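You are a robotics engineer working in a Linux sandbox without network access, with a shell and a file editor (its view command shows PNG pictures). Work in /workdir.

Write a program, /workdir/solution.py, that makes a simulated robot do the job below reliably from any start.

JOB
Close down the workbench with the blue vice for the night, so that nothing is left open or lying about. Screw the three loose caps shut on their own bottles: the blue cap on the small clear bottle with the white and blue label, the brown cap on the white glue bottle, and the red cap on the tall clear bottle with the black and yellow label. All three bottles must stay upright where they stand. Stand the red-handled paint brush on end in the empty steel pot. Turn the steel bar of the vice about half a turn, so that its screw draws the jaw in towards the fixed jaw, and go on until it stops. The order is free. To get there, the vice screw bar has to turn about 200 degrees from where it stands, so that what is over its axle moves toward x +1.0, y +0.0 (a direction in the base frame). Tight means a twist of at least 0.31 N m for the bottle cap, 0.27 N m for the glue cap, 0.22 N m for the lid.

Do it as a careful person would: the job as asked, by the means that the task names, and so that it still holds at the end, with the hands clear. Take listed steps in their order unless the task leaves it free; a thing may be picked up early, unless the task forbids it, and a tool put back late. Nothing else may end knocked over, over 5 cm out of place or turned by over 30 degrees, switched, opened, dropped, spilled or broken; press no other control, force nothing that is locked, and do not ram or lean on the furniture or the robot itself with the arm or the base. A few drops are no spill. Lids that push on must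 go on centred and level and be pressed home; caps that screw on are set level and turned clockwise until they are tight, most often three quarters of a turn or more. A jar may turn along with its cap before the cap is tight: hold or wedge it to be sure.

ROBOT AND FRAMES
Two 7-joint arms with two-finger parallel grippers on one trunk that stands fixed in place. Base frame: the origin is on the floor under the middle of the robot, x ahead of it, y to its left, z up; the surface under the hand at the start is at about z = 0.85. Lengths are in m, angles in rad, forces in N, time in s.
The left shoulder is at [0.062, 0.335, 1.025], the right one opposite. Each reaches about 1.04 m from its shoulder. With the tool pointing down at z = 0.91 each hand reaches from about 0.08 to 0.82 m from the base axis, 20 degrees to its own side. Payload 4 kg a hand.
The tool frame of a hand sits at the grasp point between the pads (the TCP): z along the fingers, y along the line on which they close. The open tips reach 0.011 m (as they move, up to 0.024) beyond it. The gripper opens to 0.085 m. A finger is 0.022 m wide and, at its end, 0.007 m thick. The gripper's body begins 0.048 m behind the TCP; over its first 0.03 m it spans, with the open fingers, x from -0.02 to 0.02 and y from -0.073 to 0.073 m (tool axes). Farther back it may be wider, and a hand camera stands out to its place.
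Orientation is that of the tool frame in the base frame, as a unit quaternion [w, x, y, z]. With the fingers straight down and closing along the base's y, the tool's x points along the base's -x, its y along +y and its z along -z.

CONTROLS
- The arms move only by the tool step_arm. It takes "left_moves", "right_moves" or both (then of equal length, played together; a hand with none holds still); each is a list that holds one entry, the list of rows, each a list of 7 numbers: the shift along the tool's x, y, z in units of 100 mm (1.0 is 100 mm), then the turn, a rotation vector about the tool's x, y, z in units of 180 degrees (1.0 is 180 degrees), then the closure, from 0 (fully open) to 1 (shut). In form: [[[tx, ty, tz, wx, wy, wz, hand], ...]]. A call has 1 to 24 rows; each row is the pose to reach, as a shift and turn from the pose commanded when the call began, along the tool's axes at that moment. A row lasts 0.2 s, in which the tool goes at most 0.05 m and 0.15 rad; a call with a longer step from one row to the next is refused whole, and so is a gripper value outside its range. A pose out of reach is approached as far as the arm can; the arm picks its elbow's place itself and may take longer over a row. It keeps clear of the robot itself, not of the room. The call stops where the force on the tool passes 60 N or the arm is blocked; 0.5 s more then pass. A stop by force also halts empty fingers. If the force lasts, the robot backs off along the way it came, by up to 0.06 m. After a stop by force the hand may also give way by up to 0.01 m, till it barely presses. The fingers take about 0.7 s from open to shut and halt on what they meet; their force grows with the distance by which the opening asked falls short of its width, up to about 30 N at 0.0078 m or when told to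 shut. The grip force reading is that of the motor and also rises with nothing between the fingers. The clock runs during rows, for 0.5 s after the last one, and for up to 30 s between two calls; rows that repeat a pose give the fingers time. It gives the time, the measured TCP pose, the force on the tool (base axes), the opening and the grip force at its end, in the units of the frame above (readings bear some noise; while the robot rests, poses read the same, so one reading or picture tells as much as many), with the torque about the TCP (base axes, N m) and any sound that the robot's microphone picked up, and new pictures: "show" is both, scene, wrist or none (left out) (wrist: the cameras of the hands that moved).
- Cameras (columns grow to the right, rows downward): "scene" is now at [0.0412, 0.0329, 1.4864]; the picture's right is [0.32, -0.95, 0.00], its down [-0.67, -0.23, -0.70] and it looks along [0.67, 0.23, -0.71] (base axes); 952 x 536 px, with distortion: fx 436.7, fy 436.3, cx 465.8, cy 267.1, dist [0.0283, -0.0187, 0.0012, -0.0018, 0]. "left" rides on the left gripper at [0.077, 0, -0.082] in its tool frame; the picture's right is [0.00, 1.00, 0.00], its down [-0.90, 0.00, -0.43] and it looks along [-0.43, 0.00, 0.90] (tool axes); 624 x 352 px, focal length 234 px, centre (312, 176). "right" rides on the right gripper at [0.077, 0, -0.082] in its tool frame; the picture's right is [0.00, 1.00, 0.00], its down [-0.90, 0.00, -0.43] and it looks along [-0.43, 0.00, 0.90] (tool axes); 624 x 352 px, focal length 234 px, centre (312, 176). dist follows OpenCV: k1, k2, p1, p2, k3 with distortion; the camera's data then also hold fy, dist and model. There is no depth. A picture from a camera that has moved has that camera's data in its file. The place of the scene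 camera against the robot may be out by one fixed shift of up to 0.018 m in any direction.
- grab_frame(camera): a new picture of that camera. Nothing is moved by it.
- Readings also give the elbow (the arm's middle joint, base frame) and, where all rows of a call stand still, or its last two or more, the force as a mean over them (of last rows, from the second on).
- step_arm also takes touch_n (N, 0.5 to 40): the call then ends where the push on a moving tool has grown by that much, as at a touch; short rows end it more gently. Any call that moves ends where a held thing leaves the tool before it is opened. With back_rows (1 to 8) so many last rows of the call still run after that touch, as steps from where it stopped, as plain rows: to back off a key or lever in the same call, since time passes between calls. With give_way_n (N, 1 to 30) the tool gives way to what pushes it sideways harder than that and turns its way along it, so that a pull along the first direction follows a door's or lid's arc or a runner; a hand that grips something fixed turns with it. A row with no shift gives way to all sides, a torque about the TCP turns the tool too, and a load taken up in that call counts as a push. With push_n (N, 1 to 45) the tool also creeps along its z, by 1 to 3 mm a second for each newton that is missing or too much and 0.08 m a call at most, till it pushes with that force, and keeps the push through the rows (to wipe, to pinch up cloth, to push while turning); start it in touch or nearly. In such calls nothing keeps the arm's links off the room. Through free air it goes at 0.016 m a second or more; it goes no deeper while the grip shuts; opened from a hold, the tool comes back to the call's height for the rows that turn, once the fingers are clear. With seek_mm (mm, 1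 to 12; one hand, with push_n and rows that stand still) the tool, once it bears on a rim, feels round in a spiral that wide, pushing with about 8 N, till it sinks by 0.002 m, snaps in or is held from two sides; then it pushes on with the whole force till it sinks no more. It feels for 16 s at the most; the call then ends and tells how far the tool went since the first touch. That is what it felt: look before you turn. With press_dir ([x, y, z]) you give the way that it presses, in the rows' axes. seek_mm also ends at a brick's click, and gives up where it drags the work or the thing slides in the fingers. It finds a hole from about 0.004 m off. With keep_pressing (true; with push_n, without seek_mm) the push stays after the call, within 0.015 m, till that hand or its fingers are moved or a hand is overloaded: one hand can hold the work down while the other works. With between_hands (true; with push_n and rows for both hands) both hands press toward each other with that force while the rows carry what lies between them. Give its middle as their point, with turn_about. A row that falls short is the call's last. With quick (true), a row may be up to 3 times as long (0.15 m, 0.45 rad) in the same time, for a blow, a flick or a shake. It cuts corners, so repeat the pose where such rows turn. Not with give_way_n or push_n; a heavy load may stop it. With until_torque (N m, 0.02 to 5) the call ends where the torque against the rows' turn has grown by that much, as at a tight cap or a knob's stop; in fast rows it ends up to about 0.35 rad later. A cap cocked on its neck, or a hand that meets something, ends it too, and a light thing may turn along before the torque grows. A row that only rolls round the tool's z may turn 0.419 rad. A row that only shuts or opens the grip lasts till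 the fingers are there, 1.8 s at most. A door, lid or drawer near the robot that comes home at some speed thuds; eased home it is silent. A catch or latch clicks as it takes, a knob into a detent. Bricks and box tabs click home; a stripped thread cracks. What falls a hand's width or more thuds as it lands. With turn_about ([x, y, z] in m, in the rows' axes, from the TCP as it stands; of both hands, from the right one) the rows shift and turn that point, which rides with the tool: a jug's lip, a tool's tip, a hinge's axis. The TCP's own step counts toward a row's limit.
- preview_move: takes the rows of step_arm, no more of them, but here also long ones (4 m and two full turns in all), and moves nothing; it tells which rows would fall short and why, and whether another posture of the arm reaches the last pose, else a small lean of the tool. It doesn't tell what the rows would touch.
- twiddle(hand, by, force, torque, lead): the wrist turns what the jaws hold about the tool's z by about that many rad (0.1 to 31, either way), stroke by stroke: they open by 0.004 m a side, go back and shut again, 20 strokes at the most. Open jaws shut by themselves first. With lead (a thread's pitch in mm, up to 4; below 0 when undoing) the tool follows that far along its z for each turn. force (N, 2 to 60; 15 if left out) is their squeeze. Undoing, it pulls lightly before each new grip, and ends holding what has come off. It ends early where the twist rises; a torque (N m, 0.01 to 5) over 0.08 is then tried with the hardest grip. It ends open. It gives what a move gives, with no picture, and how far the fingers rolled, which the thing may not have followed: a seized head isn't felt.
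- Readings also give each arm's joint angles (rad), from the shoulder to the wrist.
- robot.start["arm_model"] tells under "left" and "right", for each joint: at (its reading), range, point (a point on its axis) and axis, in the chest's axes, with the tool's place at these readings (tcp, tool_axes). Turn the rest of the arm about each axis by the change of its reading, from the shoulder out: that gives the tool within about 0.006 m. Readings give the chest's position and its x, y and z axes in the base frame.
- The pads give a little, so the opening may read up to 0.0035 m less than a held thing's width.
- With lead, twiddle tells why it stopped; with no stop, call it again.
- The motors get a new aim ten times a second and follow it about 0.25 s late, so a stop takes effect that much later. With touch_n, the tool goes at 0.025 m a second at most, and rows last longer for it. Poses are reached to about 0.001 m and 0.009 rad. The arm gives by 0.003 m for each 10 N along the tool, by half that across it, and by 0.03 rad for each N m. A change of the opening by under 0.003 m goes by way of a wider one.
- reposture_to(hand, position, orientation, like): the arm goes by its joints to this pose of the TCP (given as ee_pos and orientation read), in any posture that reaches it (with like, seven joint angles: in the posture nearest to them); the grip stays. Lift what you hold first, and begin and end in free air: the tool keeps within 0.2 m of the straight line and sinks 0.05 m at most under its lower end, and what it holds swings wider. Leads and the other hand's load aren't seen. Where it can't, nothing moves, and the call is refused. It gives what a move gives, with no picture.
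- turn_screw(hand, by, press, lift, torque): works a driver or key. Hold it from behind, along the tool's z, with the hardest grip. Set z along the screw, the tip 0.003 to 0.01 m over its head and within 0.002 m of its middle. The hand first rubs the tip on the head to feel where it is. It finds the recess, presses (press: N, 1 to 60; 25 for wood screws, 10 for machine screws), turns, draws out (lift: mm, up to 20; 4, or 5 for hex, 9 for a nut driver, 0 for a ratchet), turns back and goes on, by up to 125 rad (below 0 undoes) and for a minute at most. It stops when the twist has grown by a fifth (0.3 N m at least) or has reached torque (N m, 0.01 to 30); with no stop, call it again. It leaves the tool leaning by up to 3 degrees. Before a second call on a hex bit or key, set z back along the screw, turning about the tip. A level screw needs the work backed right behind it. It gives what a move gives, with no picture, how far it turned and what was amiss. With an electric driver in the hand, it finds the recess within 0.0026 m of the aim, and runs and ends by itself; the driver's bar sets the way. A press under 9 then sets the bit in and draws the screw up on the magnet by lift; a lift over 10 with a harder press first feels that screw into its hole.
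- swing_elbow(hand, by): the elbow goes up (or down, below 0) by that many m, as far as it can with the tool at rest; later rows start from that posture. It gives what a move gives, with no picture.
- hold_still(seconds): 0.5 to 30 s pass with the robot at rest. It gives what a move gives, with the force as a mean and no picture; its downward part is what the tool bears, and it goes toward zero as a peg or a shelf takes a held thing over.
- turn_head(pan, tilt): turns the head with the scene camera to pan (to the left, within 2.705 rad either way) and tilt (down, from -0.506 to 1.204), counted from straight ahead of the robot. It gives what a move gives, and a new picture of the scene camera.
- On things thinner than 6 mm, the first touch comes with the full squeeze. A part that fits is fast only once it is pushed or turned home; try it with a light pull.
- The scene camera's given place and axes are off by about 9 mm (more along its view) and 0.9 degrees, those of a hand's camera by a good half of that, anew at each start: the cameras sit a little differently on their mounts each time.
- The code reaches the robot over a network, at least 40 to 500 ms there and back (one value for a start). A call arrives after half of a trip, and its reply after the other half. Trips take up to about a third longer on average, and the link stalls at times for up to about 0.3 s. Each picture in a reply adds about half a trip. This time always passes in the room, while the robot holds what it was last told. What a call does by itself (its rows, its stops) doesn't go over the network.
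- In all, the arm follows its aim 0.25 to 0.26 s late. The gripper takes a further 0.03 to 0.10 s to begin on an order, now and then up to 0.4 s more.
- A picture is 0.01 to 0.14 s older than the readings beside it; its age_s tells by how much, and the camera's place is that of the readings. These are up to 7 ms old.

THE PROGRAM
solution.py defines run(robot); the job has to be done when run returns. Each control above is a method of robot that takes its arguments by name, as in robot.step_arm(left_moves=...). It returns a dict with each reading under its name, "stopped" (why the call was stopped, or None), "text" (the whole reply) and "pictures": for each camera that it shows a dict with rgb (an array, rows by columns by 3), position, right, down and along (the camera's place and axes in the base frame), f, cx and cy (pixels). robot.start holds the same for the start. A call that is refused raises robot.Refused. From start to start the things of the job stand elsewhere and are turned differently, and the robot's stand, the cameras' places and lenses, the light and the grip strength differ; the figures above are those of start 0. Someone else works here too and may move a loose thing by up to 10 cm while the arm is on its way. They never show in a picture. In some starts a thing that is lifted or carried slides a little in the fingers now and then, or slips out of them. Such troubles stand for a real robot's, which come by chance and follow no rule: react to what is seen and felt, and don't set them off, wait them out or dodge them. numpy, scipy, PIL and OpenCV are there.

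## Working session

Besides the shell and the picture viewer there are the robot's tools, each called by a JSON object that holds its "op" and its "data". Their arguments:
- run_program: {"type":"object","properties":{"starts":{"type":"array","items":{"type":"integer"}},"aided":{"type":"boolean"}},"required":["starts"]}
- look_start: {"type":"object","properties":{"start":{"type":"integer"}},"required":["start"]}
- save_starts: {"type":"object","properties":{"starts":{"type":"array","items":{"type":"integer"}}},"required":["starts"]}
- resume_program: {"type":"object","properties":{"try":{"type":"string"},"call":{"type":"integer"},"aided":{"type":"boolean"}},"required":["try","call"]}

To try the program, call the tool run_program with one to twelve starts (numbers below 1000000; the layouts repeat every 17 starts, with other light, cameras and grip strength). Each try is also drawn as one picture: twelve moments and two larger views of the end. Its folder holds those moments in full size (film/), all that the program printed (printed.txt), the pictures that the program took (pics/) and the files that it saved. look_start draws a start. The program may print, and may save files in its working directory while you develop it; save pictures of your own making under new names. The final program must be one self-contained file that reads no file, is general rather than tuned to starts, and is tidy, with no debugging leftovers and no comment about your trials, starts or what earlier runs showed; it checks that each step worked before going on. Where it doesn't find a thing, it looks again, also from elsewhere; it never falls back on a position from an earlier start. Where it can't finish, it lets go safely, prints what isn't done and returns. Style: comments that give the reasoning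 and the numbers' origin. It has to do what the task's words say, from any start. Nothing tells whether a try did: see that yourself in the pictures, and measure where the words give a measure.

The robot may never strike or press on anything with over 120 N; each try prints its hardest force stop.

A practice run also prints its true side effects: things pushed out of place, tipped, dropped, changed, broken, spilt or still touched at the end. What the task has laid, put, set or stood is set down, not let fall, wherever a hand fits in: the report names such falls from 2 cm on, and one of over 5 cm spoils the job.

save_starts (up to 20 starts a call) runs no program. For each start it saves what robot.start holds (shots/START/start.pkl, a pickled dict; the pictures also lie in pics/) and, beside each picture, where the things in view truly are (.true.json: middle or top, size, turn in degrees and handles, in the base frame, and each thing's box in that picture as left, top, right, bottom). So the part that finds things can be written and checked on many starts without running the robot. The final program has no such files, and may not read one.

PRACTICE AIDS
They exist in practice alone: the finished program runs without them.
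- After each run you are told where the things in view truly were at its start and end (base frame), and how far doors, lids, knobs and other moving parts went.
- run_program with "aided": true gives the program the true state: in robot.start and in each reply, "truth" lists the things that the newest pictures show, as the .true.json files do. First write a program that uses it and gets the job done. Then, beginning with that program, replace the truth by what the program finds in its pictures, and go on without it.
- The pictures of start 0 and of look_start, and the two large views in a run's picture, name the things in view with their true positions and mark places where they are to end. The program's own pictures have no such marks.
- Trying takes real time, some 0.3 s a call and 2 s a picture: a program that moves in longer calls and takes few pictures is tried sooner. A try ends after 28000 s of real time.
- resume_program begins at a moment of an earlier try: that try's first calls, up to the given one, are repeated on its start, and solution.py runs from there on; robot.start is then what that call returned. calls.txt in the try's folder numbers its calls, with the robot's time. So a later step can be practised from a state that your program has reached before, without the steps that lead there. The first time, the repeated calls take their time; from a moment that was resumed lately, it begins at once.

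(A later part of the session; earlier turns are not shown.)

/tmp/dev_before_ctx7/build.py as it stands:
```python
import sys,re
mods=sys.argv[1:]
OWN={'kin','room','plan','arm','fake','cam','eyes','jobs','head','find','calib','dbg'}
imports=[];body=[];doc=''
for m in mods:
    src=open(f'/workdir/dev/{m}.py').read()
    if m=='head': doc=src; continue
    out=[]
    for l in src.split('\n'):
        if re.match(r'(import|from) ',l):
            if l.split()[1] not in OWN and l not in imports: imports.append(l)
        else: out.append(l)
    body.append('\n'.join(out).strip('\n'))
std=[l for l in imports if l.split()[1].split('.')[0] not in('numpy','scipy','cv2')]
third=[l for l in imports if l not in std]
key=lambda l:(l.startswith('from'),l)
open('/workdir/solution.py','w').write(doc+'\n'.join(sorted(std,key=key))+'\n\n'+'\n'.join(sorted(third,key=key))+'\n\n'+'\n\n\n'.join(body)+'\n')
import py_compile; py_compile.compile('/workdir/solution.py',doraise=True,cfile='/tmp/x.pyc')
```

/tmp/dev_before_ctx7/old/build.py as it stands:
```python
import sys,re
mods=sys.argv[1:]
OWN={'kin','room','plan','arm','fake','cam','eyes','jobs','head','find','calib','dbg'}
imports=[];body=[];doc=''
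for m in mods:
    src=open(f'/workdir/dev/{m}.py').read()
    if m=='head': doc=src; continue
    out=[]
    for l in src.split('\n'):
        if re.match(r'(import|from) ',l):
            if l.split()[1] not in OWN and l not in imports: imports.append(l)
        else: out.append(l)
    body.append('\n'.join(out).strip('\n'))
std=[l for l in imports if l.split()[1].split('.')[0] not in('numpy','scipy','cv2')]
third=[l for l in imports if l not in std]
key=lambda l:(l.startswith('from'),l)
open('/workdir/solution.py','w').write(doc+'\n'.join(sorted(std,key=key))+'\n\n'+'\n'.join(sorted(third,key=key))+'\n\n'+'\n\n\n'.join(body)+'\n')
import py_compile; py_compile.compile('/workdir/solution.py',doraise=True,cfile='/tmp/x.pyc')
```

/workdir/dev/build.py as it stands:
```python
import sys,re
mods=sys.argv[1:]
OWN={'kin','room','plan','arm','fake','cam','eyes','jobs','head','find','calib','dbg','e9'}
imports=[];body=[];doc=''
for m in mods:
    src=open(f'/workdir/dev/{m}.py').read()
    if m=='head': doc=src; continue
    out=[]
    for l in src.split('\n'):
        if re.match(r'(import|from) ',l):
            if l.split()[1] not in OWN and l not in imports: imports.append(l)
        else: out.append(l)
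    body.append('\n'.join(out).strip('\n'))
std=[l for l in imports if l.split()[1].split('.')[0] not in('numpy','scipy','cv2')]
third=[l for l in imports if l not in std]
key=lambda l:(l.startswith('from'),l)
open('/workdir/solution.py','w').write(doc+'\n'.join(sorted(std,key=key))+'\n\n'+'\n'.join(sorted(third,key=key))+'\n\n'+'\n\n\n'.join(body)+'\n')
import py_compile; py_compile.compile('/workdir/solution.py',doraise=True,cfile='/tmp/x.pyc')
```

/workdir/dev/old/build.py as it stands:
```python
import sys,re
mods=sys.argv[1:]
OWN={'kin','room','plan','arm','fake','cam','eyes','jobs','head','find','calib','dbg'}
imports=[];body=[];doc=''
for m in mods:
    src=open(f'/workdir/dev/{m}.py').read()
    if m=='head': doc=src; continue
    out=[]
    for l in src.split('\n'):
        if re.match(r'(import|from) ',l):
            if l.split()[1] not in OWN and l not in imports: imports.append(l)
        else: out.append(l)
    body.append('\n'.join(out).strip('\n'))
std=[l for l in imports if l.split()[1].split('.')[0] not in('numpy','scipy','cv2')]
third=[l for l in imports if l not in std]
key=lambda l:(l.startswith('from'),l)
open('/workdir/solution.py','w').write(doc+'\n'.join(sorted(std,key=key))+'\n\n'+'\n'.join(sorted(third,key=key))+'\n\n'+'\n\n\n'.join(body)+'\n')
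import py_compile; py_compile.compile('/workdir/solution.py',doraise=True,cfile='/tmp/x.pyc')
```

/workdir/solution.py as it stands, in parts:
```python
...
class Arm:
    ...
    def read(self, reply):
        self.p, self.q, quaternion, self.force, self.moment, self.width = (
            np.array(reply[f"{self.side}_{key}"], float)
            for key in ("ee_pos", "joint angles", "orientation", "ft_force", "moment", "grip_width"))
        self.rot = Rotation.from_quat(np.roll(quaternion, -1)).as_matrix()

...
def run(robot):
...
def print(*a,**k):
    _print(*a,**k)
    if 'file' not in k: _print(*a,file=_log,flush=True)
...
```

```bash
cd /workdir/dev; cat plan.py
```

```text
from itertools import product
from types import SimpleNamespace as Plan
from scipy.sparse.csgraph import dijkstra
from room import *

# ------------------------------------------------------------------ planning

LEAST_GAP = 0.004  # of the ball model, which is itself a few mm fatter than the robot
STROKE_STEP = np.radians(10)
CAP_PLAY = 0.018  # the fingers open this much wider than a cap
CAP_LEANS = np.radians([0, 15, 28, 38, 47, 56, 65])  # any flatter and the hand lies on the bench at a pick
PAD_INSET = 0.009  # a cap's axis crosses the pads this far behind their tips


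class Options:
    """Candidates, as named arrays with one row each."""

    def __init__(self, **columns):
        self.__dict__.update(columns)

    def __len__(self):
        return len(next(iter(vars(self).values())))

    def __getitem__(self, rows):
        return Options(**{name: column[rows] for name, column in vars(self).items()})

    def times(self, **choices):
        """Every candidate combined with every choice."""
        out = self
        for name, values in choices.items():
            count = len(out) if vars(out) else 1
            out = out[np.repeat(np.arange(count), len(values))]
            setattr(out, name, np.tile(values, count))
        return out


def bearings(chain, xy, step=STROKE_STEP):
    """Headings all round, starting with the one from the shoulder, which reaches farthest."""
    offset = xy[:2] - chain.shoulder[:2]
    return np.arctan2(offset[1], offset[0]) + np.arange(0, 2 * np.pi - 1e-6, step)


def postures(chain, room, options, hand, touch=(), other=None):
    """Gives candidate poses (p, rot) the joints (q) that reach them and their clearance (gap)."""
    reach = np.linalg.norm(options.p - chain.hand * options.rot[:, :, 2] - chain.shoulder, axis=-1)
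    options = options[(reach < chain.upper + chain.fore + 0.002) & (reach > 0.24)]
    options = options[room.gap(carry(hand, options.p, options.rot), touch, len(hand) - HAND_BALLS) > LEAST_GAP]
    options = options.times(swivel=(0.0, -0.45, 0.45, -0.9, 0.9), flip=(False, True))
    options.q, met = chain.inverse(options.p, options.rot, options.swivel, options.flip)
    options = options[met & roomy(chain, options.q)]
    options.gap = room.arm_gap(chain, options.q, hand, touch, other)
    return options[options.gap > LEAST_GAP]


def roomy(chain, q):
    """Off the joints' ends, so that small corrections stay possible; the elbow may straighten."""
    margin = np.minimum(q - chain.limit[:, 0], chain.limit[:, 1] - q)
    return (margin > (0.15, 0.1, 0.15, 0.05, 0.15, 0.08, 0.15)).all(-1)


def follow(chain, q, p, rot):
    """Where a short straight move from q ends: step_arm also takes the least joint motion."""
    end, met = chain.settle(q, p, rot, rounds=4)
    return end, met & roomy(chain, end) & (np.abs(end - q).max(-1) < 0.6)


def extend(chain, room, options, poses, hand, touch=(), other=None, ignore=()):
    """Follows each candidate through more poses, drops those that fail, and sets their last joints."""
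    options.end, met = options.q, np.ones(len(options), bool)
    for p, rot in poses:
        options.end, ok = follow(chain, options.end, p, rot)
        options.gap = np.minimum(options.gap, room.arm_gap(chain, options.end, hand, touch, other, ignore))
        met &= ok
    return options[met & (options.gap > LEAST_GAP)]


def travel(a, b):
    """Seconds for a joint move: 1.1 s and 3 s for each rad of the joint that turns most."""
    return 1.1 + 3.0 * np.abs(a - b).max(-1)


def exposure(chain, room, a, b):
    """What speaks against carrying a load from a to b: a long way, a high one, and one near the bench's edge.

    What falls may bounce about as far as it was high. A way of 0.3 m, 0.2 m up and well inland, counts 0.5.
    """
    p = chain.forward(a[..., None, :] + np.linspace(0, 1, 9)[:, None] * (b - a)[..., None, :])[0]
    height = np.maximum(p[..., 1:, 2] - BENCH_Z, 0.02)
    risk = height * (1 + 3 * np.clip(1 - room.inland(p[..., 1:, :]) / height, 0, 1))
    return 8 * (np.linalg.norm(np.diff(p, axis=-2), axis=-1) * risk).sum(-1)


def safety(gap):
    """What a clearance is worth: things are known to about 2 mm, so the first centimetre counts most."""
    return 3.0 * (1 - np.exp(-np.maximum(gap, 0) / 0.009))


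def dislike(options, arm):
    """What speaks against postures: a low elbow, a long way there, and being like one that led to trouble."""
    q = vars(options).get("end", options.q)
    near = sum(np.exp(-np.sum((q - shunned) ** 2, -1) / 0.2) for shunned in arm.shunned)
    return 0.25 * np.abs(options.swivel) + 0.04 * travel(q, arm.q) + near


def merit(options, arm):
    return safety(options.gap) - dislike(options, arm)


def cap_pose(cap, rim, rot, lean, up=Z):
    """TCP position for gripping a cap, given the middle of its rim.

    lean counts from the cap's own axis: over 90 degrees the fingers come from its open end. The pads'
    foremost corner stays 2 mm short of the end that they point to.
    """
    height = 0.002 + 0.011 * np.sin(lean) + PAD_INSET * np.abs(np.cos(lean))
    point = rim + np.multiply.outer(np.where(lean < np.pi / 2, height, cap.height - height), up)
    return point - rot[..., 2] * (tip_reach(2 * cap.radius) - PAD_INSET)


def backed(p, rot, share=1.0):
    """Towards the pose from which the hand's camera sees, past the finger tips, what they will reach."""
    return p + share * (0.025 * Z - 0.06 * rot[..., 2]), rot


def waiting(p, rot, share=1.0):
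    """The same for a hand with a cap: if its camera is on top it also stands off level, or the cap hides the bottle."""
    return backed(p - share * 0.11 * (rot[..., 2, :1] > 0) * rot[..., 2] * (1, 1, 0), rot, share)


def pick_options(arm, room, name, leans, other=None, plain=False):
    """Grips on a loose cap; the fingers close along a level line, which leaves no choice if it lies on its side.

    A plain grip takes no notice of how the cap lies. That gets it out of a tight place, but no further.
    """
    cap, (rim, axes) = CAPS[name], room.cap_frame(name, plain)
    yaws = bearings(arm.chain, rim, 1.5 * STROKE_STEP) if plain or room.stands(name) else [0.0]
    options = Options().times(yaw=yaws, lean=leans, roll=(0.0, np.pi), plain=[plain])
    options = options[(options.lean > 0) | (options.roll == 0)]
    options.rot = axes @ attitude(options.yaw, options.lean, options.roll)
    options.p = cap_pose(cap, rim, options.rot, options.lean, axes[:, 2])
    hand, touch = hand_balls(2 * cap.radius + CAP_PLAY), (name, "bench")
    options = postures(arm.chain, room, options, hand, touch, other)
    way = [backed(options.p, options.rot, share) for share in (0.33, 0.67, 1.0)]
    return extend(arm.chain, room, options, way, hand, touch, other)


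def plan_lay(arm, room, name, pick, onward=None):
    """A free spot and a pose for laying down a cap that was taken with pick.

    A cap that is held from its open end can only be laid on its side. One that is not upright must be fit
    for a quarter turn where it is laid, an upright one for the grip that the plan onward wants, if there is one.
    """
    def grips(arm, room, like, plain=False):
        options = pick_options(arm, room, name, [like.lean], arm.other.parked, plain)
        options = options[(options.roll == like.roll) & (options.gap > 0.01)]
        return options[np.argsort(exposure(arm.chain, room, pick.end, options.end) - merit(options, arm))]

    lies = [UPRIGHT] if pick.lean < np.pi / 2 else about(Z, np.arange(12) * np.pi / 6) @ ON_SIDE
    for spot, lie in product(free_spots(room, name)[:25], lies):
        lays = grips(arm, room.changed(name, spot, lie), pick, pick.plain)
        for k in np.sort(np.unique(lays.yaw, return_index=True)[1])[:8 if pick.plain else 1]:
            laid = about(Z, lays.yaw[k] - pick.yaw) @ room.lie[name] if pick.plain else lie
            after = room.changed(name, spot, laid)
            if laid[2, 2] < 0.5:
                fit = plan_move([arm, arm.other], after, name)
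            else:
                fit = not onward or len(grips(onward.turner, after, onward.turn))
            if fit:
                return Plan(place=spot, lie=laid, pose=lays[k])
    return None


def plan_move(arms, room, name, onward=None, plain=False):
    """The easiest grip with which a cap can be laid down elsewhere, a quarter turn nearer to upright if it is not.

    The hand does that turn by picking with about 45 degrees of lean, and laying with as much the other way.
    """
    best = 0.0 if plain else max(np.arccos(room.lie[name][2, 2]) - np.pi / 4, 0.0)
    leans, found, failed = np.pi - CAP_LEANS[2:] if best > np.pi / 2 else CAP_LEANS, [], set()
    for arm in arms:
        picks = pick_options(arm, room, name, leans, arm.other.parked, plain)
        found += [(worth, arm, picks[k]) for k, worth in enumerate(merit(picks, arm) - np.abs(picks.lean - best))]
    for _, arm, pick in sorted(found, key=lambda entry: -entry[0]):
        if (arm, pick.lean, pick.roll) not in failed and plan_lay(arm, room, name, pick, onward):
            return Plan(arm=arm, pick=pick)
        failed.add((arm, pick.lean, pick.roll))
    return None


def hold_pose(bottle, xy, rot, height, inset):
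    point = np.append(xy[:2], BENCH_Z) + np.multiply.outer(height, Z)
    return point - rot[..., 2] * np.asarray(tip_reach(2 * bottle.radius) - inset)[..., None]


def hold_options(arm, room, name):
    """Grips round a bottle's body; the shallow one, with the pads' ends, is for the edge of reach."""
    bottle, xy = BOTTLES[name], room.at[name]
    options = Options().times(yaw=bearings(arm.chain, xy), lean=np.radians([55, 65, 76, 87]), roll=(0.0, np.pi),
                              height=bottle.holds, inset=(0.016, 0.007))
    options.rot = attitude(options.yaw, options.lean, options.roll)
    options.p = hold_pose(bottle, xy, options.rot, options.height, options.inset)
    hand = hand_balls(FULL_OPEN)
    options = postures(arm.chain, room, options, hand, (name,))
    options.flaws = 0.6 * (options.inset < 0.01) + 0.3 * np.abs(wrap(options.yaw - bearings(arm.chain, xy)[0]))
    options = options[np.argsort(options.flaws - merit(options, arm))[:1500]]
    back = (0.01, 0.035, 0.06, bottle.radius + 0.05)
    way = [(options.p - d * options.rot[:, :, 2], options.rot) for d in back]
    options = extend(arm.chain, room, options, way, hand, (name,))
    options.merit = merit(options, arm) - options.flaws
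    return options[np.argsort(-options.merit)]


def turn_options(arm, room, name, leans):
    """Grips on a bottle's cap, each with its joints (path) and clearance (gaps) along a clockwise stroke."""
    bottle, xy = BOTTLES[name], room.at[name]
    cap = CAPS[bottle.cap]
    rim = np.append(xy, BENCH_Z + bottle.top - cap.sink)
    options = Options().times(yaw=bearings(arm.chain, xy), lean=leans, roll=(0.0, np.pi))
    options = options[(options.lean > 0) | (options.roll == 0)]
    options.rot = attitude(options.yaw, options.lean, options.roll)
    options.p = cap_pose(cap, rim, options.rot, options.lean)
    hand = hand_balls(2 * cap.radius + CAP_PLAY)
    options = postures(arm.chain, room, options, hand, (name,))
    over = options.p + (cap.sink + 0.005) * Z
    way = [(over, options.rot)] + [waiting(over, options.rot, share) for share in (0.3, 0.65, 1.0)]
    options = extend(arm.chain, room, options, way, hand, (name,))
    path, gaps = [options.q], [options.gap]
    for k in range(1, 11):
        rot = attitude(options.yaw - k * STROKE_STEP, options.lean, options.roll)
        q, ok = follow(arm.chain, path[-1], cap_pose(cap, rim, rot, options.lean), rot)
        ok &= (q[:, 3] > 0.25) & (np.abs(q - path[-1]).max(-1) < 0.45)  # not near a singular posture
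        gaps.append(np.minimum(gaps[-1], np.where(ok, room.arm_gap(arm.chain, q, hand, (name,)), -1)))
        path.append(q)
    options.path, options.gaps = np.stack(path, 1), np.stack(gaps, 1)
    return options


# Worth of a stroke of 0, 10, ... 100 degrees: a cap needs about 270 in all.
STROKE_WORTH = np.array([-4.0, -2.0, -0.9, -0.2, 0.3, 0.65, 0.9, 1.05, 1.15, 1.22, 1.27])


def plan_bottle(arms, room, name, fetch=False, turner=None, grip=None):
    """The best pair of grips on a bottle: one hand holds its body, the other works its cap.

    With fetch the cap must also be picked off the bench at the same lean. grip is the pick with which
    the turner holds it already.
    """
    bottle, found = BOTTLES[name], []
    hand, open_hand = hand_balls(2 * CAPS[bottle.cap].radius + CAP_PLAY), hand_balls(FULL_OPEN)
    for turner in [turner] if turner else arms:
        holder = arms[arms[0] is turner]
        turns = turn_options(turner, room, name, CAP_LEANS if grip is None else [grip.lean])
        turns = turns if grip is None else turns[turns.roll == grip.roll]
        turns.worth = -0.5 * turns.lean - dislike(turns, turner)
        if fetch and len(turns):
            picks = pick_options(turner, room, bottle.cap, np.unique(turns.lean))
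            alike = (turns.lean[:, None] == picks.lean) & (turns.roll[:, None] == picks.roll)
            ease = safety(picks.gap) - 0.04 * travel(turns.q[:, None], picks.q)
            turns.worth += np.where(alike, ease, -np.inf).max(1, initial=-np.inf)
            turns = turns[np.isfinite(turns.worth)]
        if not len(turns):
            continue
        turns = turns[np.argsort(-(safety(turns.gaps) + STROKE_WORTH).max(1) - turns.worth)[:160]]
        balls = arm_balls(turner.chain, np.concatenate([turns.end[:, None], turns.path], 1), hand)
        holds = hold_options(holder, room, name)
        # One posture for each pose is enough, or the list would be the same few poses over again.
        poses = np.column_stack([holds.yaw, holds.lean, holds.roll, holds.height])
        holds = holds[np.sort(np.unique(poses, axis=0, return_index=True)[1])]
        rank = np.arange(len(holds))
        for k in rank[(rank < 15) | (rank % (len(holds) // 45 + 1) == 0)]:
            hold = holds[k]
            apart = between(balls, arm_balls(holder.chain, hold.q, open_hand))
            apart[:, 0] = np.minimum(apart[:, 0], between(balls[:, 0], arm_balls(holder.chain, hold.end, open_hand)))
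            gaps = np.minimum(turns.gaps, np.minimum.accumulate(apart, 1)[:, 1:] - 0.008)
            score = np.where(gaps > LEAST_GAP, safety(gaps) + STROKE_WORTH + turns.worth[:, None], -np.inf)[:, 1:]
            row, steps = np.unravel_index(score.argmax(), score.shape)
            if np.isfinite(score[row, steps]):
                found.append(Plan(score=score[row, steps] + hold.merit, holder=holder, hold=hold, turner=turner,
                                  turn=turns[row], stroke=(steps + 1) * STROKE_STEP, gap=gaps[row, steps + 1]))
    for plan in sorted(found, key=lambda plan: -plan.score)[:6]:
        waiting = arm_balls(plan.turner.chain, plan.turn.end, hand)
        if Way(plan.holder.chain, room, plan.holder.q, plan.hold.end, open_hand, waiting).find() is not None:
            return plan
    return None


def bar_track(angle):
    """Where (u, z from the axle) the shut finger tips are while they push a bar end at that angle.

    The tips are 14 mm thick and the bar 9 mm. On its way up the end is pushed by its ball, 20 mm above
    the tips; over the top the tips follow 60 mm from the axle; below level they go straight down,
    which keeps the knuckles off the hub.
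    """
    cos, sin = np.cos(angle), np.sin(angle)
    if angle > np.pi / 2:
        return np.array([0.08 * cos - 0.012, 0.08 * sin - 0.02])
    if angle > 0:
        return np.array([0.06 * cos - 0.007 - 0.0045 * sin, 0.06 * sin + 0.0045 * cos])
    return np.array([0.053, (0.046 * sin + 0.0045) / cos])


BAR_SWEEP = np.radians([145, -48])  # one push takes an end from the first angle to the second


def bar_pose(room, rot, angle, rise=0.0):
    origin, axes = room.frame("vice")
    u, z = bar_track(angle)
    return origin + axes @ (u, 0.0, AXLE_Z + z + rise) - tip_reach(0.0) * rot[..., 2], rot


def plan_vice(arms, room):
    """Hands that can push the bar round from above, leaning away from the jaws, the camera in front; best first."""
    found, hand = [], hand_balls(0.0)
    for arm in arms:
        options = Options().times(lean=np.radians([15, 22, 30]), skew=(0.0, -0.25, 0.25))
        options.rot = attitude(room.at["vice"][2] + np.pi / 2 + options.skew, options.lean, np.pi)
        options.p = bar_pose(room, options.rot, BAR_SWEEP[0], 0.09)[0]
        options = postures(arm.chain, room, options, hand)
        way = [bar_pose(room, options.rot, angle) for angle in np.linspace(*BAR_SWEEP, 12)]
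        options = extend(arm.chain, room, options, way, hand, ignore=("bar",))
        worth = merit(options, arm) - np.abs(options.skew) - np.abs(options.lean - 0.38)
        found += [(worth[k], arm, options[k]) for k in range(len(options))]
    return [entry[1:] for entry in sorted(found, key=lambda entry: -entry[0])]


# Where the brush can be gripped, along it from its middle, and how wide it is there: the thick part
# of the handle, its waist, and the ferrule.
BRUSH_GRIPS = np.array([(-0.052, 0.0215), (-0.028, 0.018), (0.025, 0.036)])


def brush_load(tip, along):
    """Balls for a held brush, from its bristles' end and its direction."""
    sizes = ((0.012, 0.019), (0.034, 0.019), (0.056, 0.019), (0.08, 0.011), (0.1, 0.01), (0.12, 0.011), (0.145, 0.011))
    return np.array([(*tip - back * along, radius) for back, radius in sizes])


def brush_opening(grip, skew):
    """Pads 22 mm wide need more room when they stand askew; 22 mm more are play."""
    return BRUSH_GRIPS[grip, 1] / np.cos(skew) + 0.022 * np.abs(np.tan(skew)) + 0.022


def brush_pose(place, grip, skew, lean, roll):
    """The tool on a brush that lies at place (x, y, yaw), the pads' lowest corner 2 mm over the bench."""
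    rot = attitude(place[2] + skew, lean, roll)
    along = about(Z, place[2] + skew)[..., 0]
    tips = np.append(place[:2], BENCH_Z) + np.multiply.outer(BRUSH_GRIPS[grip, 0], about(Z, place[2])[:, 0])
    tips = tips + 0.009 * np.sin(lean)[..., None] * along + (0.002 + 0.011 * np.abs(np.sin(lean)))[..., None] * Z
    return tips - rot[..., 2] * tip_reach(BRUSH_GRIPS[grip, 1])[..., None], rot


def brush_grasp(pick):
    """The brush's frame in tool axes, as a pick ought to leave it."""
    p, rot = brush_pose(np.zeros(3), pick.grip, 0.0, pick.lean, pick.roll)
    return (BENCH_Z * Z - p) @ rot, rot.T


def bristles(origin, axes):
    """The bristles' end and the brush's direction, from its frame."""
    return origin + axes @ (BRUSH_HALF, 0, 0.006), axes[:, 0]


def pot_options(arm, room, tip, along, other=None):
    """Poses in which a brush held like that stands bristles down on the pot's floor; best first."""
    xy = room.at["pot"]
    options = Options().times(yaw=bearings(arm.chain, xy, 1.5 * STROKE_STEP))
    level = unit(Z - along * along[2])  # the part of the tool's z that ends up level
    options.rot = about(Z, options.yaw) @ np.array([level, np.cross(-along, level), -along])
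    options.p = np.append(xy, BENCH_Z + 0.003) - options.rot @ tip
    hand = hand_balls(0.05)
    options = postures(arm.chain, room, options, hand, other=other)
    way = [(options.p - back * options.rot[:, :, 2], options.rot) for back in (0.035, 0.07)]
    options = extend(arm.chain, room, options, way, hand, other=other)
    way = [(options.p + rise * Z, options.rot) for rise in (0.03, 0.06, 0.09, POT_HEIGHT + 0.035)]
    options = extend(arm.chain, room, options, way, hand, other=other)
    return options[np.argsort(-merit(options, arm))]


def brush_options(arm, room, grip, skew, leans):
    place, touch = room.at["brush"], ("brush", "bench")
    hand = hand_balls(brush_opening(grip, skew))
    options = Options().times(grip=[grip], skew=[skew], lean=leans, roll=(0.0, np.pi))
    options.p, options.rot = brush_pose(place, options.grip, options.skew, options.lean, options.roll)
    options = postures(arm.chain, room, options, hand, touch)
    way = [backed(options.p, options.rot, share) for share in (0.4, 0.8, 1.2)]
    return extend(arm.chain, room, options, way, hand, touch)


def plan_brush(arms, room):
    """The best grip on the lying brush, and whether the hand can take it to the pot like that.

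    Where the brush lies across the edge of reach, the pads come askew and turn it as they shut.
    """
    best, onward = None, {}
    origin, axes = room.frame("brush")
    for arm, grip, skew in product(arms, range(len(BRUSH_GRIPS)), (0.0, -0.3, 0.3, -0.55, 0.55)):
        pivot = origin + axes @ (BRUSH_GRIPS[grip, 0], 0, 0.008)
        swept = np.array([brush_load(pivot + (BRUSH_HALF - BRUSH_GRIPS[grip, 0]) * along, along)
                          for along in about(Z, np.linspace(0.4, 1, 4) * skew) @ axes[:, 0]])
        if skew and room.gap(swept, ignore=("brush", "bench")).min() < 0:
            continue
        picks = brush_options(arm, room, grip, skew, np.radians([-45, -30, -15, 0, 12, 24, 36, 48]))
        for k, worth in enumerate(merit(picks, arm)):
            pick = picks[k]
            key = (arm, grip, pick.lean, pick.roll)
            if key not in onward:
                onward[key] = pot_options(arm, room, *bristles(*brush_grasp(pick)))
            stands = onward[key]
            # Upright pads hold more of the thin handle; with roll pi the camera ends on top and sees the pot.
            worth += 0.5 * (pick.roll > 0) - 0.6 * abs(pick.lean - 0.25) - 2.5 * abs(skew) - 0.3 * grip
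            worth += (safety(stands.gap) - 0.08 * travel(pick.end, stands.end)).max(initial=-3.0)
            if best is None or worth > best.worth:
                best = Plan(worth=worth, arm=arm, pick=pick, direct=len(stands) > 0)
    return best


def plan_lay_brush(arm, room, pick):
    """A free spot and a pose for laying down the brush, turned so that it can be taken to the pot from there."""
    for spot, yaw in product(free_spots(room, "brush")[:8], room.at["vice"][2] + np.arange(8) * np.pi / 4):
        after = room.changed("brush", [*spot, yaw])
        lying = brush_load(*bristles(*after.frame("brush")))
        if after.gap(lying, ignore=("brush", "bench")) < 0.015 or after.inland(lying[:, :3]).min() < 0.03:
            continue
        lays = brush_options(arm, after, pick.grip, 0.0, [pick.lean])
        lays = lays[(lays.roll == pick.roll) & (lays.gap > 0.01)]
        onward = len(lays) and plan_brush([arm, arm.other], after)
        if onward and onward.direct and onward.pick.skew == 0:
            return Plan(place=after.at["brush"], pose=lays[merit(lays, arm).argmax()])
    return None


def free_spots(room, name):
    """Places for laying a thing aside, the emptiest first: behind the dog holes, and short of the scraps of plywood."""
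    origin, axes = room.frame("vice")
    u, v = np.meshgrid(np.arange(-0.06, 0.345, 0.04), np.arange(0.165, 0.56, 0.04))
    points = origin + np.column_stack([u.ravel(), v.ravel(), np.full(u.size, 0.01)]) @ axes.T
    gaps = room.gap(np.column_stack([points, np.zeros(len(points))])[:, None], ignore=(name, "bench"))
    worth = np.minimum(gaps, 0.11) - 0.1 * np.linalg.norm(points[:, :2] - (0.45, 0.12), axis=1)
    return [points[k, :2] for k in np.argsort(-worth) if gaps[k] > 0.045]


CAMERA_SEAT = np.array([0.077, 0.0, -0.082])
GAZE = unit(np.array([-0.23, 0.0, 0.97]))  # in tool axes: up in the picture, where the fingers are not


def view_options(arm, room, target, distance, name):
    """Poses from which the hand's camera has a free view of a point, or of the named thing there."""
    options = Options().times(yaw=bearings(arm.chain, target, 2 * STROKE_STEP), lean=np.radians([25, 45, 65]),
                              distance=distance * np.array([1.0, 0.85, 1.2]))
    options.rot = attitude(options.yaw, options.lean)
    eye = target - options.distance[:, None] * (options.rot @ GAZE)
    options.p = eye - options.rot @ CAMERA_SEAT
    share = np.linspace(0.1, 0.8, 12)[:, None]
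    line = np.concatenate([target + share * (eye - target)[:, None], np.tile(0.008 + 0.015 * share, (len(eye), 1, 1))], -1)
    free = np.minimum(room.gap(line, ignore=(name, "bench", "clutter")), between(line, arm.other.balls)) > 0
    options = postures(arm.chain, room, options[free], arm.hand, other=arm.other.balls)
    return options[options.gap > 0.02]


class Way:
    """Finds straight joint moves between two postures that touch nothing (two trees, grown to meet)."""

    def __init__(self, chain, room, start, goal, hand, other, seed=0):
        self.chain, self.room, self.hand, self.other = chain, room, hand, other
        self.ends = np.array([start, goal])
        self.end_gap = room.arm_gap(chain, self.ends, hand, other=other)
        self.rng, self.loaded = np.random.default_rng(seed), len(hand) > HAND_BALLS

    def free_share(self, a, b, want, over_bench):
        """How much of each leg from a to b is clear."""
        counts = (np.abs(b - a).max(-1) / max(want, 0.015)).astype(int) + 1
        leg = np.repeat(np.arange(len(a)), counts)
        share = (np.arange(len(leg)) + 1 - (np.cumsum(counts) - counts)[leg]) / counts[leg]
        q = a[leg] + share[:, None] * (b - a)[leg]
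        # Near its ends a way cannot be clearer than they are.
        away = np.abs(q[:, None] - self.ends).max(-1)
        need = np.minimum(want, (self.end_gap - 0.003 + 0.04 * away).min(-1))
        ok = self.room.arm_gap(self.chain, q, self.hand, other=self.other) > need
        if over_bench:
            ok &= (self.room.inland(self.chain.forward(q)[0]) > 0.03) | (away.min(-1) < 0.3)
        free = np.ones(len(a))
        np.minimum.at(free, leg[~ok], (share - 1 / counts[leg])[~ok])
        return free

    def grow(self, rounds, *demands):
        trees, parents = [[end] for end in self.ends], [[-1], [-1]]
        low, high = self.chain.limit.T + [[0.1], [-0.1]]
        for count in range(rounds):
            side = count % 2
            nodes, others = np.array(trees[side]), np.array(trees[1 - side])
            apart = np.linalg.norm(nodes[:, None] - others, axis=-1) * self.rng.uniform(1, 2, (len(nodes), len(others)))
            near, far = np.unravel_index(np.argsort(apart, axis=None)[:3], apart.shape)
            # Most ways out of a tight place lead up, or back along the hand; the rest is chance.
            roots = self.rng.integers(0, len(nodes), 14)
            p, rot = self.chain.forward(nodes[roots[:6]])[:2]
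            p = p + self.rng.uniform(0, 0.2, (6, 1)) * Z - self.rng.uniform(0, 0.08, (6, 1)) * rot[:, :, 2]
            lifted = self.chain.settle(nodes[roots[:6]], p, rot, rounds=3)[0]
            loose = nodes[roots[6:]] + self.rng.normal(0, 0.3, (8, 7)) + 0.15 * (self.ends[1 - side] - nodes[roots[6:]])
            roots = np.concatenate([near, roots])
            aims = np.vstack([others[far], np.clip(np.vstack([lifted, loose]), low, high)])
            free = self.free_share(nodes[roots], aims, *demands)
            for k, root in enumerate(roots):
                if k < len(near) and free[k] == 1:
                    halves = []
                    for tree, node in sorted([(side, root), (1 - side, far[k])]):
                        halves.append([])
                        while node >= 0:
                            halves[-1].append(trees[tree][node])
                            node = parents[tree][node]
                    return np.array(halves[0][::-1] + halves[1])
                step = (aims[k] - nodes[root]) * (1 if free[k] == 1 else 0.8 * free[k])
                if np.abs(step).max() > 0.05:
                    trees[side].append(nodes[root] + step)
                    parents[side].append(root)
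        return None

    def shorten(self, points, *demands):
        points = np.insert(points, range(1, len(points)), 0.5 * (points[1:] + points[:-1]), 0)
        cost = travel(points[:, None], points) + 0.3 * np.linalg.norm(points[:, None] - points, axis=-1)
        cost = np.triu(cost + (8 * exposure(self.chain, self.room, points[:, None], points) if self.loaded else 0))
        passed = np.eye(len(points), k=1, dtype=bool)
        while True:
            before = dijkstra(cost, indices=0, return_predecessors=True)[1]
            way = [len(points) - 1]
            while way[0]:
                way.insert(0, before[way[0]])
            a, b = np.array(way[:-1]), np.array(way[1:])
            a, b = a[~passed[a, b]], b[~passed[a, b]]
            if not len(a):
                return cost[way[:-1], way[1:]].sum(), points[way[1:]]
            passed[a, b] = self.free_share(points[a], points[b], *demands) == 1
            cost[a, b] *= passed[a, b]

    def find(self):
        """The postures to pass, or None. A load stays over the bench if it can, and gets the best of several ways."""
        ways, demands = [], [(0.03, True), (0.018, True)] * 2 * self.loaded
        for k, demand in enumerate(demands + [(0.03, False), (0.018, False), (0.008, False)]):
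            if ways and (k >= len(demands) or len(ways[0][1]) == 1):
                break
            points = self.grow(40, *demand)
            ways += [] if points is None else [self.shorten(points, *demand)]
        return min(ways, key=lambda way: way[0])[1] if ways else None
```

```bash
cd /workdir/dev; cat cam.py; cat ed.py
```

```text
from functools import cached_property
from itertools import combinations
import cv2
from scipy.optimize import least_squares
from arm import *

# ------------------------------------------------------------------ pictures and cameras

COLOURS = ("red", "brown", "blue", "yellow", "green", "pale", "dark", "dim", "print")
WOOD = np.log(np.float32([176, 143, 94]))  # the bench in a usual light; each camera then measures its own
COARSE = 3  # what hides what is worked out for every third pixel


def sample(image, pixels, method=cv2.INTER_LINEAR):
    """Lookup at any array of pixels; zero outside the picture."""
    flat = pixels.reshape(-1, 2).astype(np.float32)
    padded = np.concatenate([flat, np.zeros((-len(flat) % 1024, 2), np.float32)]).reshape(-1, 1024, 2)
    out = cv2.remap(image, padded, None, method)
    return out.reshape((-1,) + image.shape[2:])[:len(flat)].reshape(pixels.shape[:-1] + image.shape[2:])


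def blur(image, sigma):
    return cv2.GaussianBlur(image, (0, 0), sigma)


def ramp(value, low, high):
    return np.clip((value - low) / (high - low), 0, 1)


def bench_grid(room, step):
    """Points on the part of the bench that the arms can reach."""
    origin, axes = room.frame("vice")
    u, v = np.meshgrid(np.arange(BENCH[0], 0.76, step), np.arange(BENCH[2], BENCH[3], step), indexing="ij")
    return origin + np.stack([u, v], -1) @ axes[:, :2].T


class Camera:
    """What is learnt about a camera: how it really sits on its mount, and how it shows the bench's colour."""

    def __init__(self, picture, arm=None):
        # A hand camera is placed from the TCP's reading, which is what the moves go by.
        self.arm, self.seat = arm, (picture["position"] - arm.p) @ arm.rot if arm else None
        self.mount = np.zeros(6)  # shift and turn in its own axes
        self.wood = WOOD

    def measure_wood(self, views, room):
        """Most of what shows of the bench is bare wood; the dark fingers in front of it are left out."""
        points = bench_grid(room, 0.01).reshape(-1, 3)
        light = np.vstack([sample(np.log(view.rgb.astype(np.float32) + 8), view.project(points)) for view in views])
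        self.wood = np.median(light[light[:, 1] > 3.9], 0)


class View:
    """One picture, and where the arms were when it was taken."""

    def __init__(self, camera, picture, balls):
        self.camera, self.balls, self.rays = camera, balls, None
        self.rgb = np.ascontiguousarray(picture["rgb"])
        arm = camera.arm
        self.given = arm.p + arm.rot @ camera.seat if arm else np.array(picture["position"], float)
        axes = np.column_stack([picture["right"], picture["down"], picture["along"]])
        self.given_axes = Rotation.from_matrix(axes).as_matrix()
        self.focal = np.array([picture["f"], picture.get("fy", picture["f"])], np.float32)
        # The centre is given from the picture's corner; array indices count from a pixel's middle.
        self.centre = np.array([picture["cx"], picture["cy"]], np.float32) - 0.5
        self.dist = np.array(picture.get("dist", np.zeros(5)), np.float32)

    def place(self, mount=None):
        mount = self.camera.mount if mount is None else mount
        return self.given + self.given_axes @ mount[:3], self.given_axes @ turn(mount[3:])

    def project(self, points):
        """Pixels of base-frame points; those behind or far beside the view land outside."""
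        origin, axes = self.place()
        x, y, z = np.moveaxis((points - origin).astype(np.float32) @ axes.astype(np.float32), -1, 0)
        x, y = x / np.maximum(z, 1e-3), y / np.maximum(z, 1e-3)
        r2 = np.minimum(x * x + y * y, 9)
        if self.dist.any():
            k1, k2, p1, p2, k3 = self.dist
            gain = 1 + np.where(r2 < 2, r2 * (k1 + r2 * (k2 + r2 * k3)), 0) + 2 * p1 * y + 2 * p2 * x
            x, y = x * gain + p2 * r2, y * gain + p1 * r2
        return np.where((z > 0.005)[..., None], np.stack([x, y], -1) * self.focal + self.centre, -999)

    def slopes(self, pixels):
        """Ray directions of pixels in the camera's own axes."""
        xy = (np.asarray(pixels, float) - self.centre) / self.focal
        if self.dist.any():
            xy = cv2.undistortPoints(xy.reshape(-1, 1, 2), np.eye(3), self.dist).reshape(xy.shape)
        return np.concatenate([xy, np.ones_like(xy[..., :1])], -1)

    def on_bench(self, slopes, mount=None):
        origin, axes = self.place(mount)
        rays = slopes @ axes.T
        return origin + rays * ((BENCH_Z - origin[2]) / np.minimum(rays[..., 2:], -1e-3))

    def depths(self, balls):
        """How far it is to the nearest of the arms and these balls, for every COARSE-th pixel."""
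        origin, axes = self.place()
        if self.rays is None:
            rows, cols = np.mgrid[:self.rgb.shape[0]:COARSE, :self.rgb.shape[1]:COARSE]
            self.rays = unit(self.slopes(np.stack([cols, rows], -1))).astype(np.float32)
        depth = np.full(self.rays.shape[:2], 9.0, np.float32)
        for ball in np.vstack([self.balls, np.reshape(balls, (-1, 4))]):
            centre = ((ball[:3] - origin) @ axes).astype(np.float32)
            distance = np.linalg.norm(centre)
            if centre[2] > 0.4 * distance - ball[3] and distance > ball[3] + 0.012:  # not the camera's own case
                np.minimum(depth, distance, out=depth, where=self.rays @ centre > np.sqrt(distance ** 2 - ball[3] ** 2))
        return depth

    @cached_property
    def colours(self):
        """How much each pixel has of each colour, one map under the other.

        Colours are measured against the bench's, in logarithms, which takes out light and colour cast.
        Bare wood keeps within 0.06 of zero in both tints; anything grey or white lies near -0.12.
        """
        light = np.log(self.rgb.astype(np.float32) + 8) - self.camera.wood
        bright, warm, yellow = light.mean(-1), light[..., 0] - light[..., 1], light[..., 1] - light[..., 2]
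        tinted = np.maximum(yellow, 0)
        maps = dict(red=ramp(warm - 0.8 * tinted, 0.05, 0.45),
                    brown=ramp(warm + 0.4 * yellow, 0.06, 0.3) * ramp(warm - 0.8 * yellow, 0.45, 0.25) * ramp(warm, 0.04, 0.12),
                    blue=ramp(-warm - yellow, 0.28, 0.8),
                    yellow=ramp(yellow - 2 * np.abs(warm), 0.15, 0.55),
                    green=ramp(np.minimum(-warm, yellow), 0.0, 0.3),
                    pale=ramp(-warm - yellow, 0.03, 0.19) * ramp(-warm - yellow, 0.7, 0.4) * ramp(bright, -0.9, -0.6),
                    dark=ramp(bright, -0.4, -1.0) * ramp(np.maximum(np.abs(warm), np.abs(yellow)), 0.45, 0.25),
                    dim=ramp(bright, 0.6, -0.9))
        maps["print"] = np.minimum(maps["pale"] + maps["dark"] + maps["yellow"], 1)  # any part of the tall bottle's label
        return np.vstack([blur(maps[colour], 0.7) for colour in COLOURS]).astype(np.float32)

    def tint(self, colour, points):
        return sample(np.split(self.colours, len(COLOURS))[COLOURS.index(colour)], self.project(points))


GRAIN_STEP, PATCH = 0.0015, 18  # the bench is compared in patches of 55 mm, about a hand camera's pixel fine


def grain(view, grid):
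    """The wood's pattern as this view shows it on the grid, and where it does show it."""
    pixels = view.project(grid)
    light = np.log(view.rgb.astype(np.float32) + 8)
    tint = sample(blur(np.diff(light), 1.5), pixels)
    origin = view.place()[0]
    sharp = ((grid - origin) ** 2).sum(-1) / (origin[2] - BENCH_Z) / view.focal[0] < 0.004
    shown = (sample(np.ones_like(light[..., 0]), pixels) > 0.99) & sharp
    pattern = sample(light.mean(-1), pixels)
    shown &= pattern > 3.8
    if not shown.any():
        return pattern, shown.astype(np.float32)
    shown &= np.abs(tint - np.median(tint[shown], 0)).max(-1) < 0.13
    shown = cv2.erode(cv2.morphologyEx(shown.astype(np.float32), cv2.MORPH_CLOSE, np.ones((3, 3))), np.ones((5, 5)))
    fine, coarse = (blur(pattern * shown, sigma) / np.maximum(blur(shown, sigma), 1e-3) for sigma in (1, 4))
    return (fine - coarse) * shown, shown


def pair_patches(first, second, search):
    """Grid cells that show the same wood in two views, to a fraction of a cell."""
    both, edge = cv2.blur(first[1] * second[1], (2 * PATCH + 1,) * 2), PATCH + search
    pairs = []
    for row, col in product(*(range(edge, size - edge - 1, 28) for size in both.shape)):
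        if both[row, col] < 0.8:
            continue
        fit = cv2.matchTemplate(second[0][row - edge:row + edge + 1, col - edge:col + edge + 1],
                                first[0][row - PATCH:row + PATCH + 1, col - PATCH:col + PATCH + 1], cv2.TM_CCOEFF_NORMED)
        peak = np.array(np.unravel_index(fit.argmax(), fit.shape))
        if fit.max() < 0.55 or peak.min() == 0 or peak.max() == 2 * search:
            continue
        near = fit[peak[0] - 1:peak[0] + 2, peak[1] - 1:peak[1] + 2]
        twist = (near[2, 2] + near[0, 0] - near[0, 2] - near[2, 0]) / 4
        bend = np.array([[np.diff(near[:, 1], 2)[0], twist], [twist, np.diff(near[1], 2)[0]]])
        if np.linalg.eigvalsh(bend)[1] < -0.01:  # straight grain fixes one direction only
            slope = np.array([near[2, 1] - near[0, 1], near[1, 2] - near[1, 0]]) / 2
            pairs.append([(row, col), (row, col) + peak - search - np.linalg.solve(bend, slope)])
    return np.reshape(pairs, (-1, 2, 2))


def calibrate(views, room):
    """Finds each camera's mount error: with the right ones, all views put the wood's grain in the same place."""
    grid = bench_grid(room, GRAIN_STEP)
    cell = np.array([grid[1, 0], grid[0, 1]]) - grid[0, 0]
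    cameras = list(dict.fromkeys(view.camera for view in views))
    for search, loss in ((22, "soft_l1"), (6, "cauchy"), (3, "cauchy")):  # 22 cells are twice the worst error
        patterns, matches = {view: grain(view, grid) for view in views}, []
        for pair in combinations(views, 2):
            points = grid[0, 0] + pair_patches(*(patterns[view] for view in pair), search) @ cell
            if len(points):
                matches.append([(view, view.slopes(view.project(points[:, k]))) for k, view in enumerate(pair)])

        def misses(x):
            mounts = dict(zip(cameras, x.reshape(-1, 6)))
            apart = [np.subtract(*(view.on_bench(slopes, mounts[view.camera]) for view, slopes in match))[:, :2].ravel()
                     for match in matches]
            # The errors are known to be of the order of 10 mm and 0.02 rad.
            return np.concatenate([1000 * part for part in apart] + [(x.reshape(-1, 6) / np.repeat([0.02, 0.04], 3)).ravel()])

        fit = least_squares(misses, np.concatenate([camera.mount for camera in cameras]), loss=loss, f_scale=0.5, x_scale=0.01)
        for camera, mount in zip(cameras, fit.x.reshape(-1, 6)):
            camera.mount = mount
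def sub(f,*pairs):
    s=open(f).read()
    for a,b in pairs:
        assert s.count(a)==1,(f,a,s.count(a))
        s=s.replace(a,b)
    open(f,'w').write(s)
```

```bash
cd /workdir/dev; cat > head.py <<'EOF'
"""Closes down the workbench: three caps screwed on, the brush stood in its pot, the vice drawn shut.

The file builds up from the arms' kinematics to run(), which is at its end:
  Room      holds where the things are, and tells how near the arms come to them.
  planning  picks grips, postures and ways that clear everything, from many candidates at once.
  Arm       turns poses into the robot's calls.
  Eyes      learns how the cameras sit, and finds the things by fitting their outlines to the pictures.
  Work      does the five jobs, checks each step by sight or feel, and begins anew after a mishap.

The sizes and colours below are those of the things themselves and of the bench that the vice is bolted to.
Where anything stands is found from the pictures of the run. Lengths are in m, angles in rad and forces
in N, in the base frame unless it says otherwise.
"""
EOF
python3 build.py head kin room plan arm cam find eyes jobs; cd ..; wc solution.py; awk 'length>120{print FILENAME": "FNR": "length}' dev/{kin,room,plan,arm,cam,find,eyes,jobs}.py | tr '\n' ';'; echo
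cat > dev/unused.py <<'EOF'
import ast,re,collections
src=open('/workdir/solution.py').read(); t=ast.parse(src)
loads=collections.Counter(); 
for n in ast.walk(t):
    if isinstance(n,ast.Name) and isinstance(n.ctx,ast.Load): loads[n.id]+=1
    if isinstance(n,ast.Attribute) and isinstance(n.ctx,ast.Load): loads[n.attr]+=1
for n in ast.walk(t):
    if isinstance(n,(ast.FunctionDef,ast.ClassDef)) and not loads[n.name] and not n.name.startswith('__'): print('def',n.name)
    if isinstance(n,ast.alias) and not loads[n.asname or n.name]: print('import',n.name)
    if isinstance(n,ast.Attribute) and isinstance(n.ctx,ast.Store) and not loads[n.attr]: print('attr',n.attr)
    if isinstance(n,ast.FunctionDef):
        l={m.id for m in ast.walk(n) if isinstance(m,ast.Name) and isinstance(m.ctx,ast.Load)}
        for m in ast.walk(n):
            if isinstance(m,ast.Name) and isinstance(m.ctx,ast.Store) and m.id not in l and m.id!='_': print('local',n.name,m.id)
        for a in n.args.args:
            if a.arg not in l and a.arg!='self': print('arg',n.name,a.arg)
    if isinstance(n,ast.Call) and getattr(n.func,'id','')=='Plan':
        for k in n.keywords:
            if not loads[k.arg]: print('plan field',k.arg)
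for n in t.body:
    if isinstance(n,ast.Assign):
        for m in ast.walk(n):
            if isinstance(m,ast.Name) and isinstance(m.ctx,ast.Store) and not loads[m.id]: print('const',m.id)
names=[n.name for n in t.body if isinstance(n,(ast.FunctionDef,ast.ClassDef))]
print([k for k,v in collections.Counter(names).items() if v>1])
EOF
python3 dev/unused.py
```

```text
  2237  14698 116573 solution.py
dev/plan.py: 453: 123;dev/arm.py: 22: 123;dev/arm.py: 115: 124;dev/cam.py: 121: 128;dev/cam.py: 128: 122;dev/cam.py: 164: 121;dev/cam.py: 194: 126;dev/cam.py: 196: 127;dev/find.py: 42: 126;dev/find.py: 122: 123;dev/find.py: 233: 122;dev/eyes.py: 36: 127;dev/eyes.py: 39: 123;dev/eyes.py: 42: 123;dev/eyes.py: 61: 126;dev/eyes.py: 74: 146;dev/eyes.py: 75: 130;dev/eyes.py: 120: 122;dev/jobs.py: 144: 131;dev/jobs.py: 157: 126;dev/jobs.py: 411: 121;
def run
[]
```

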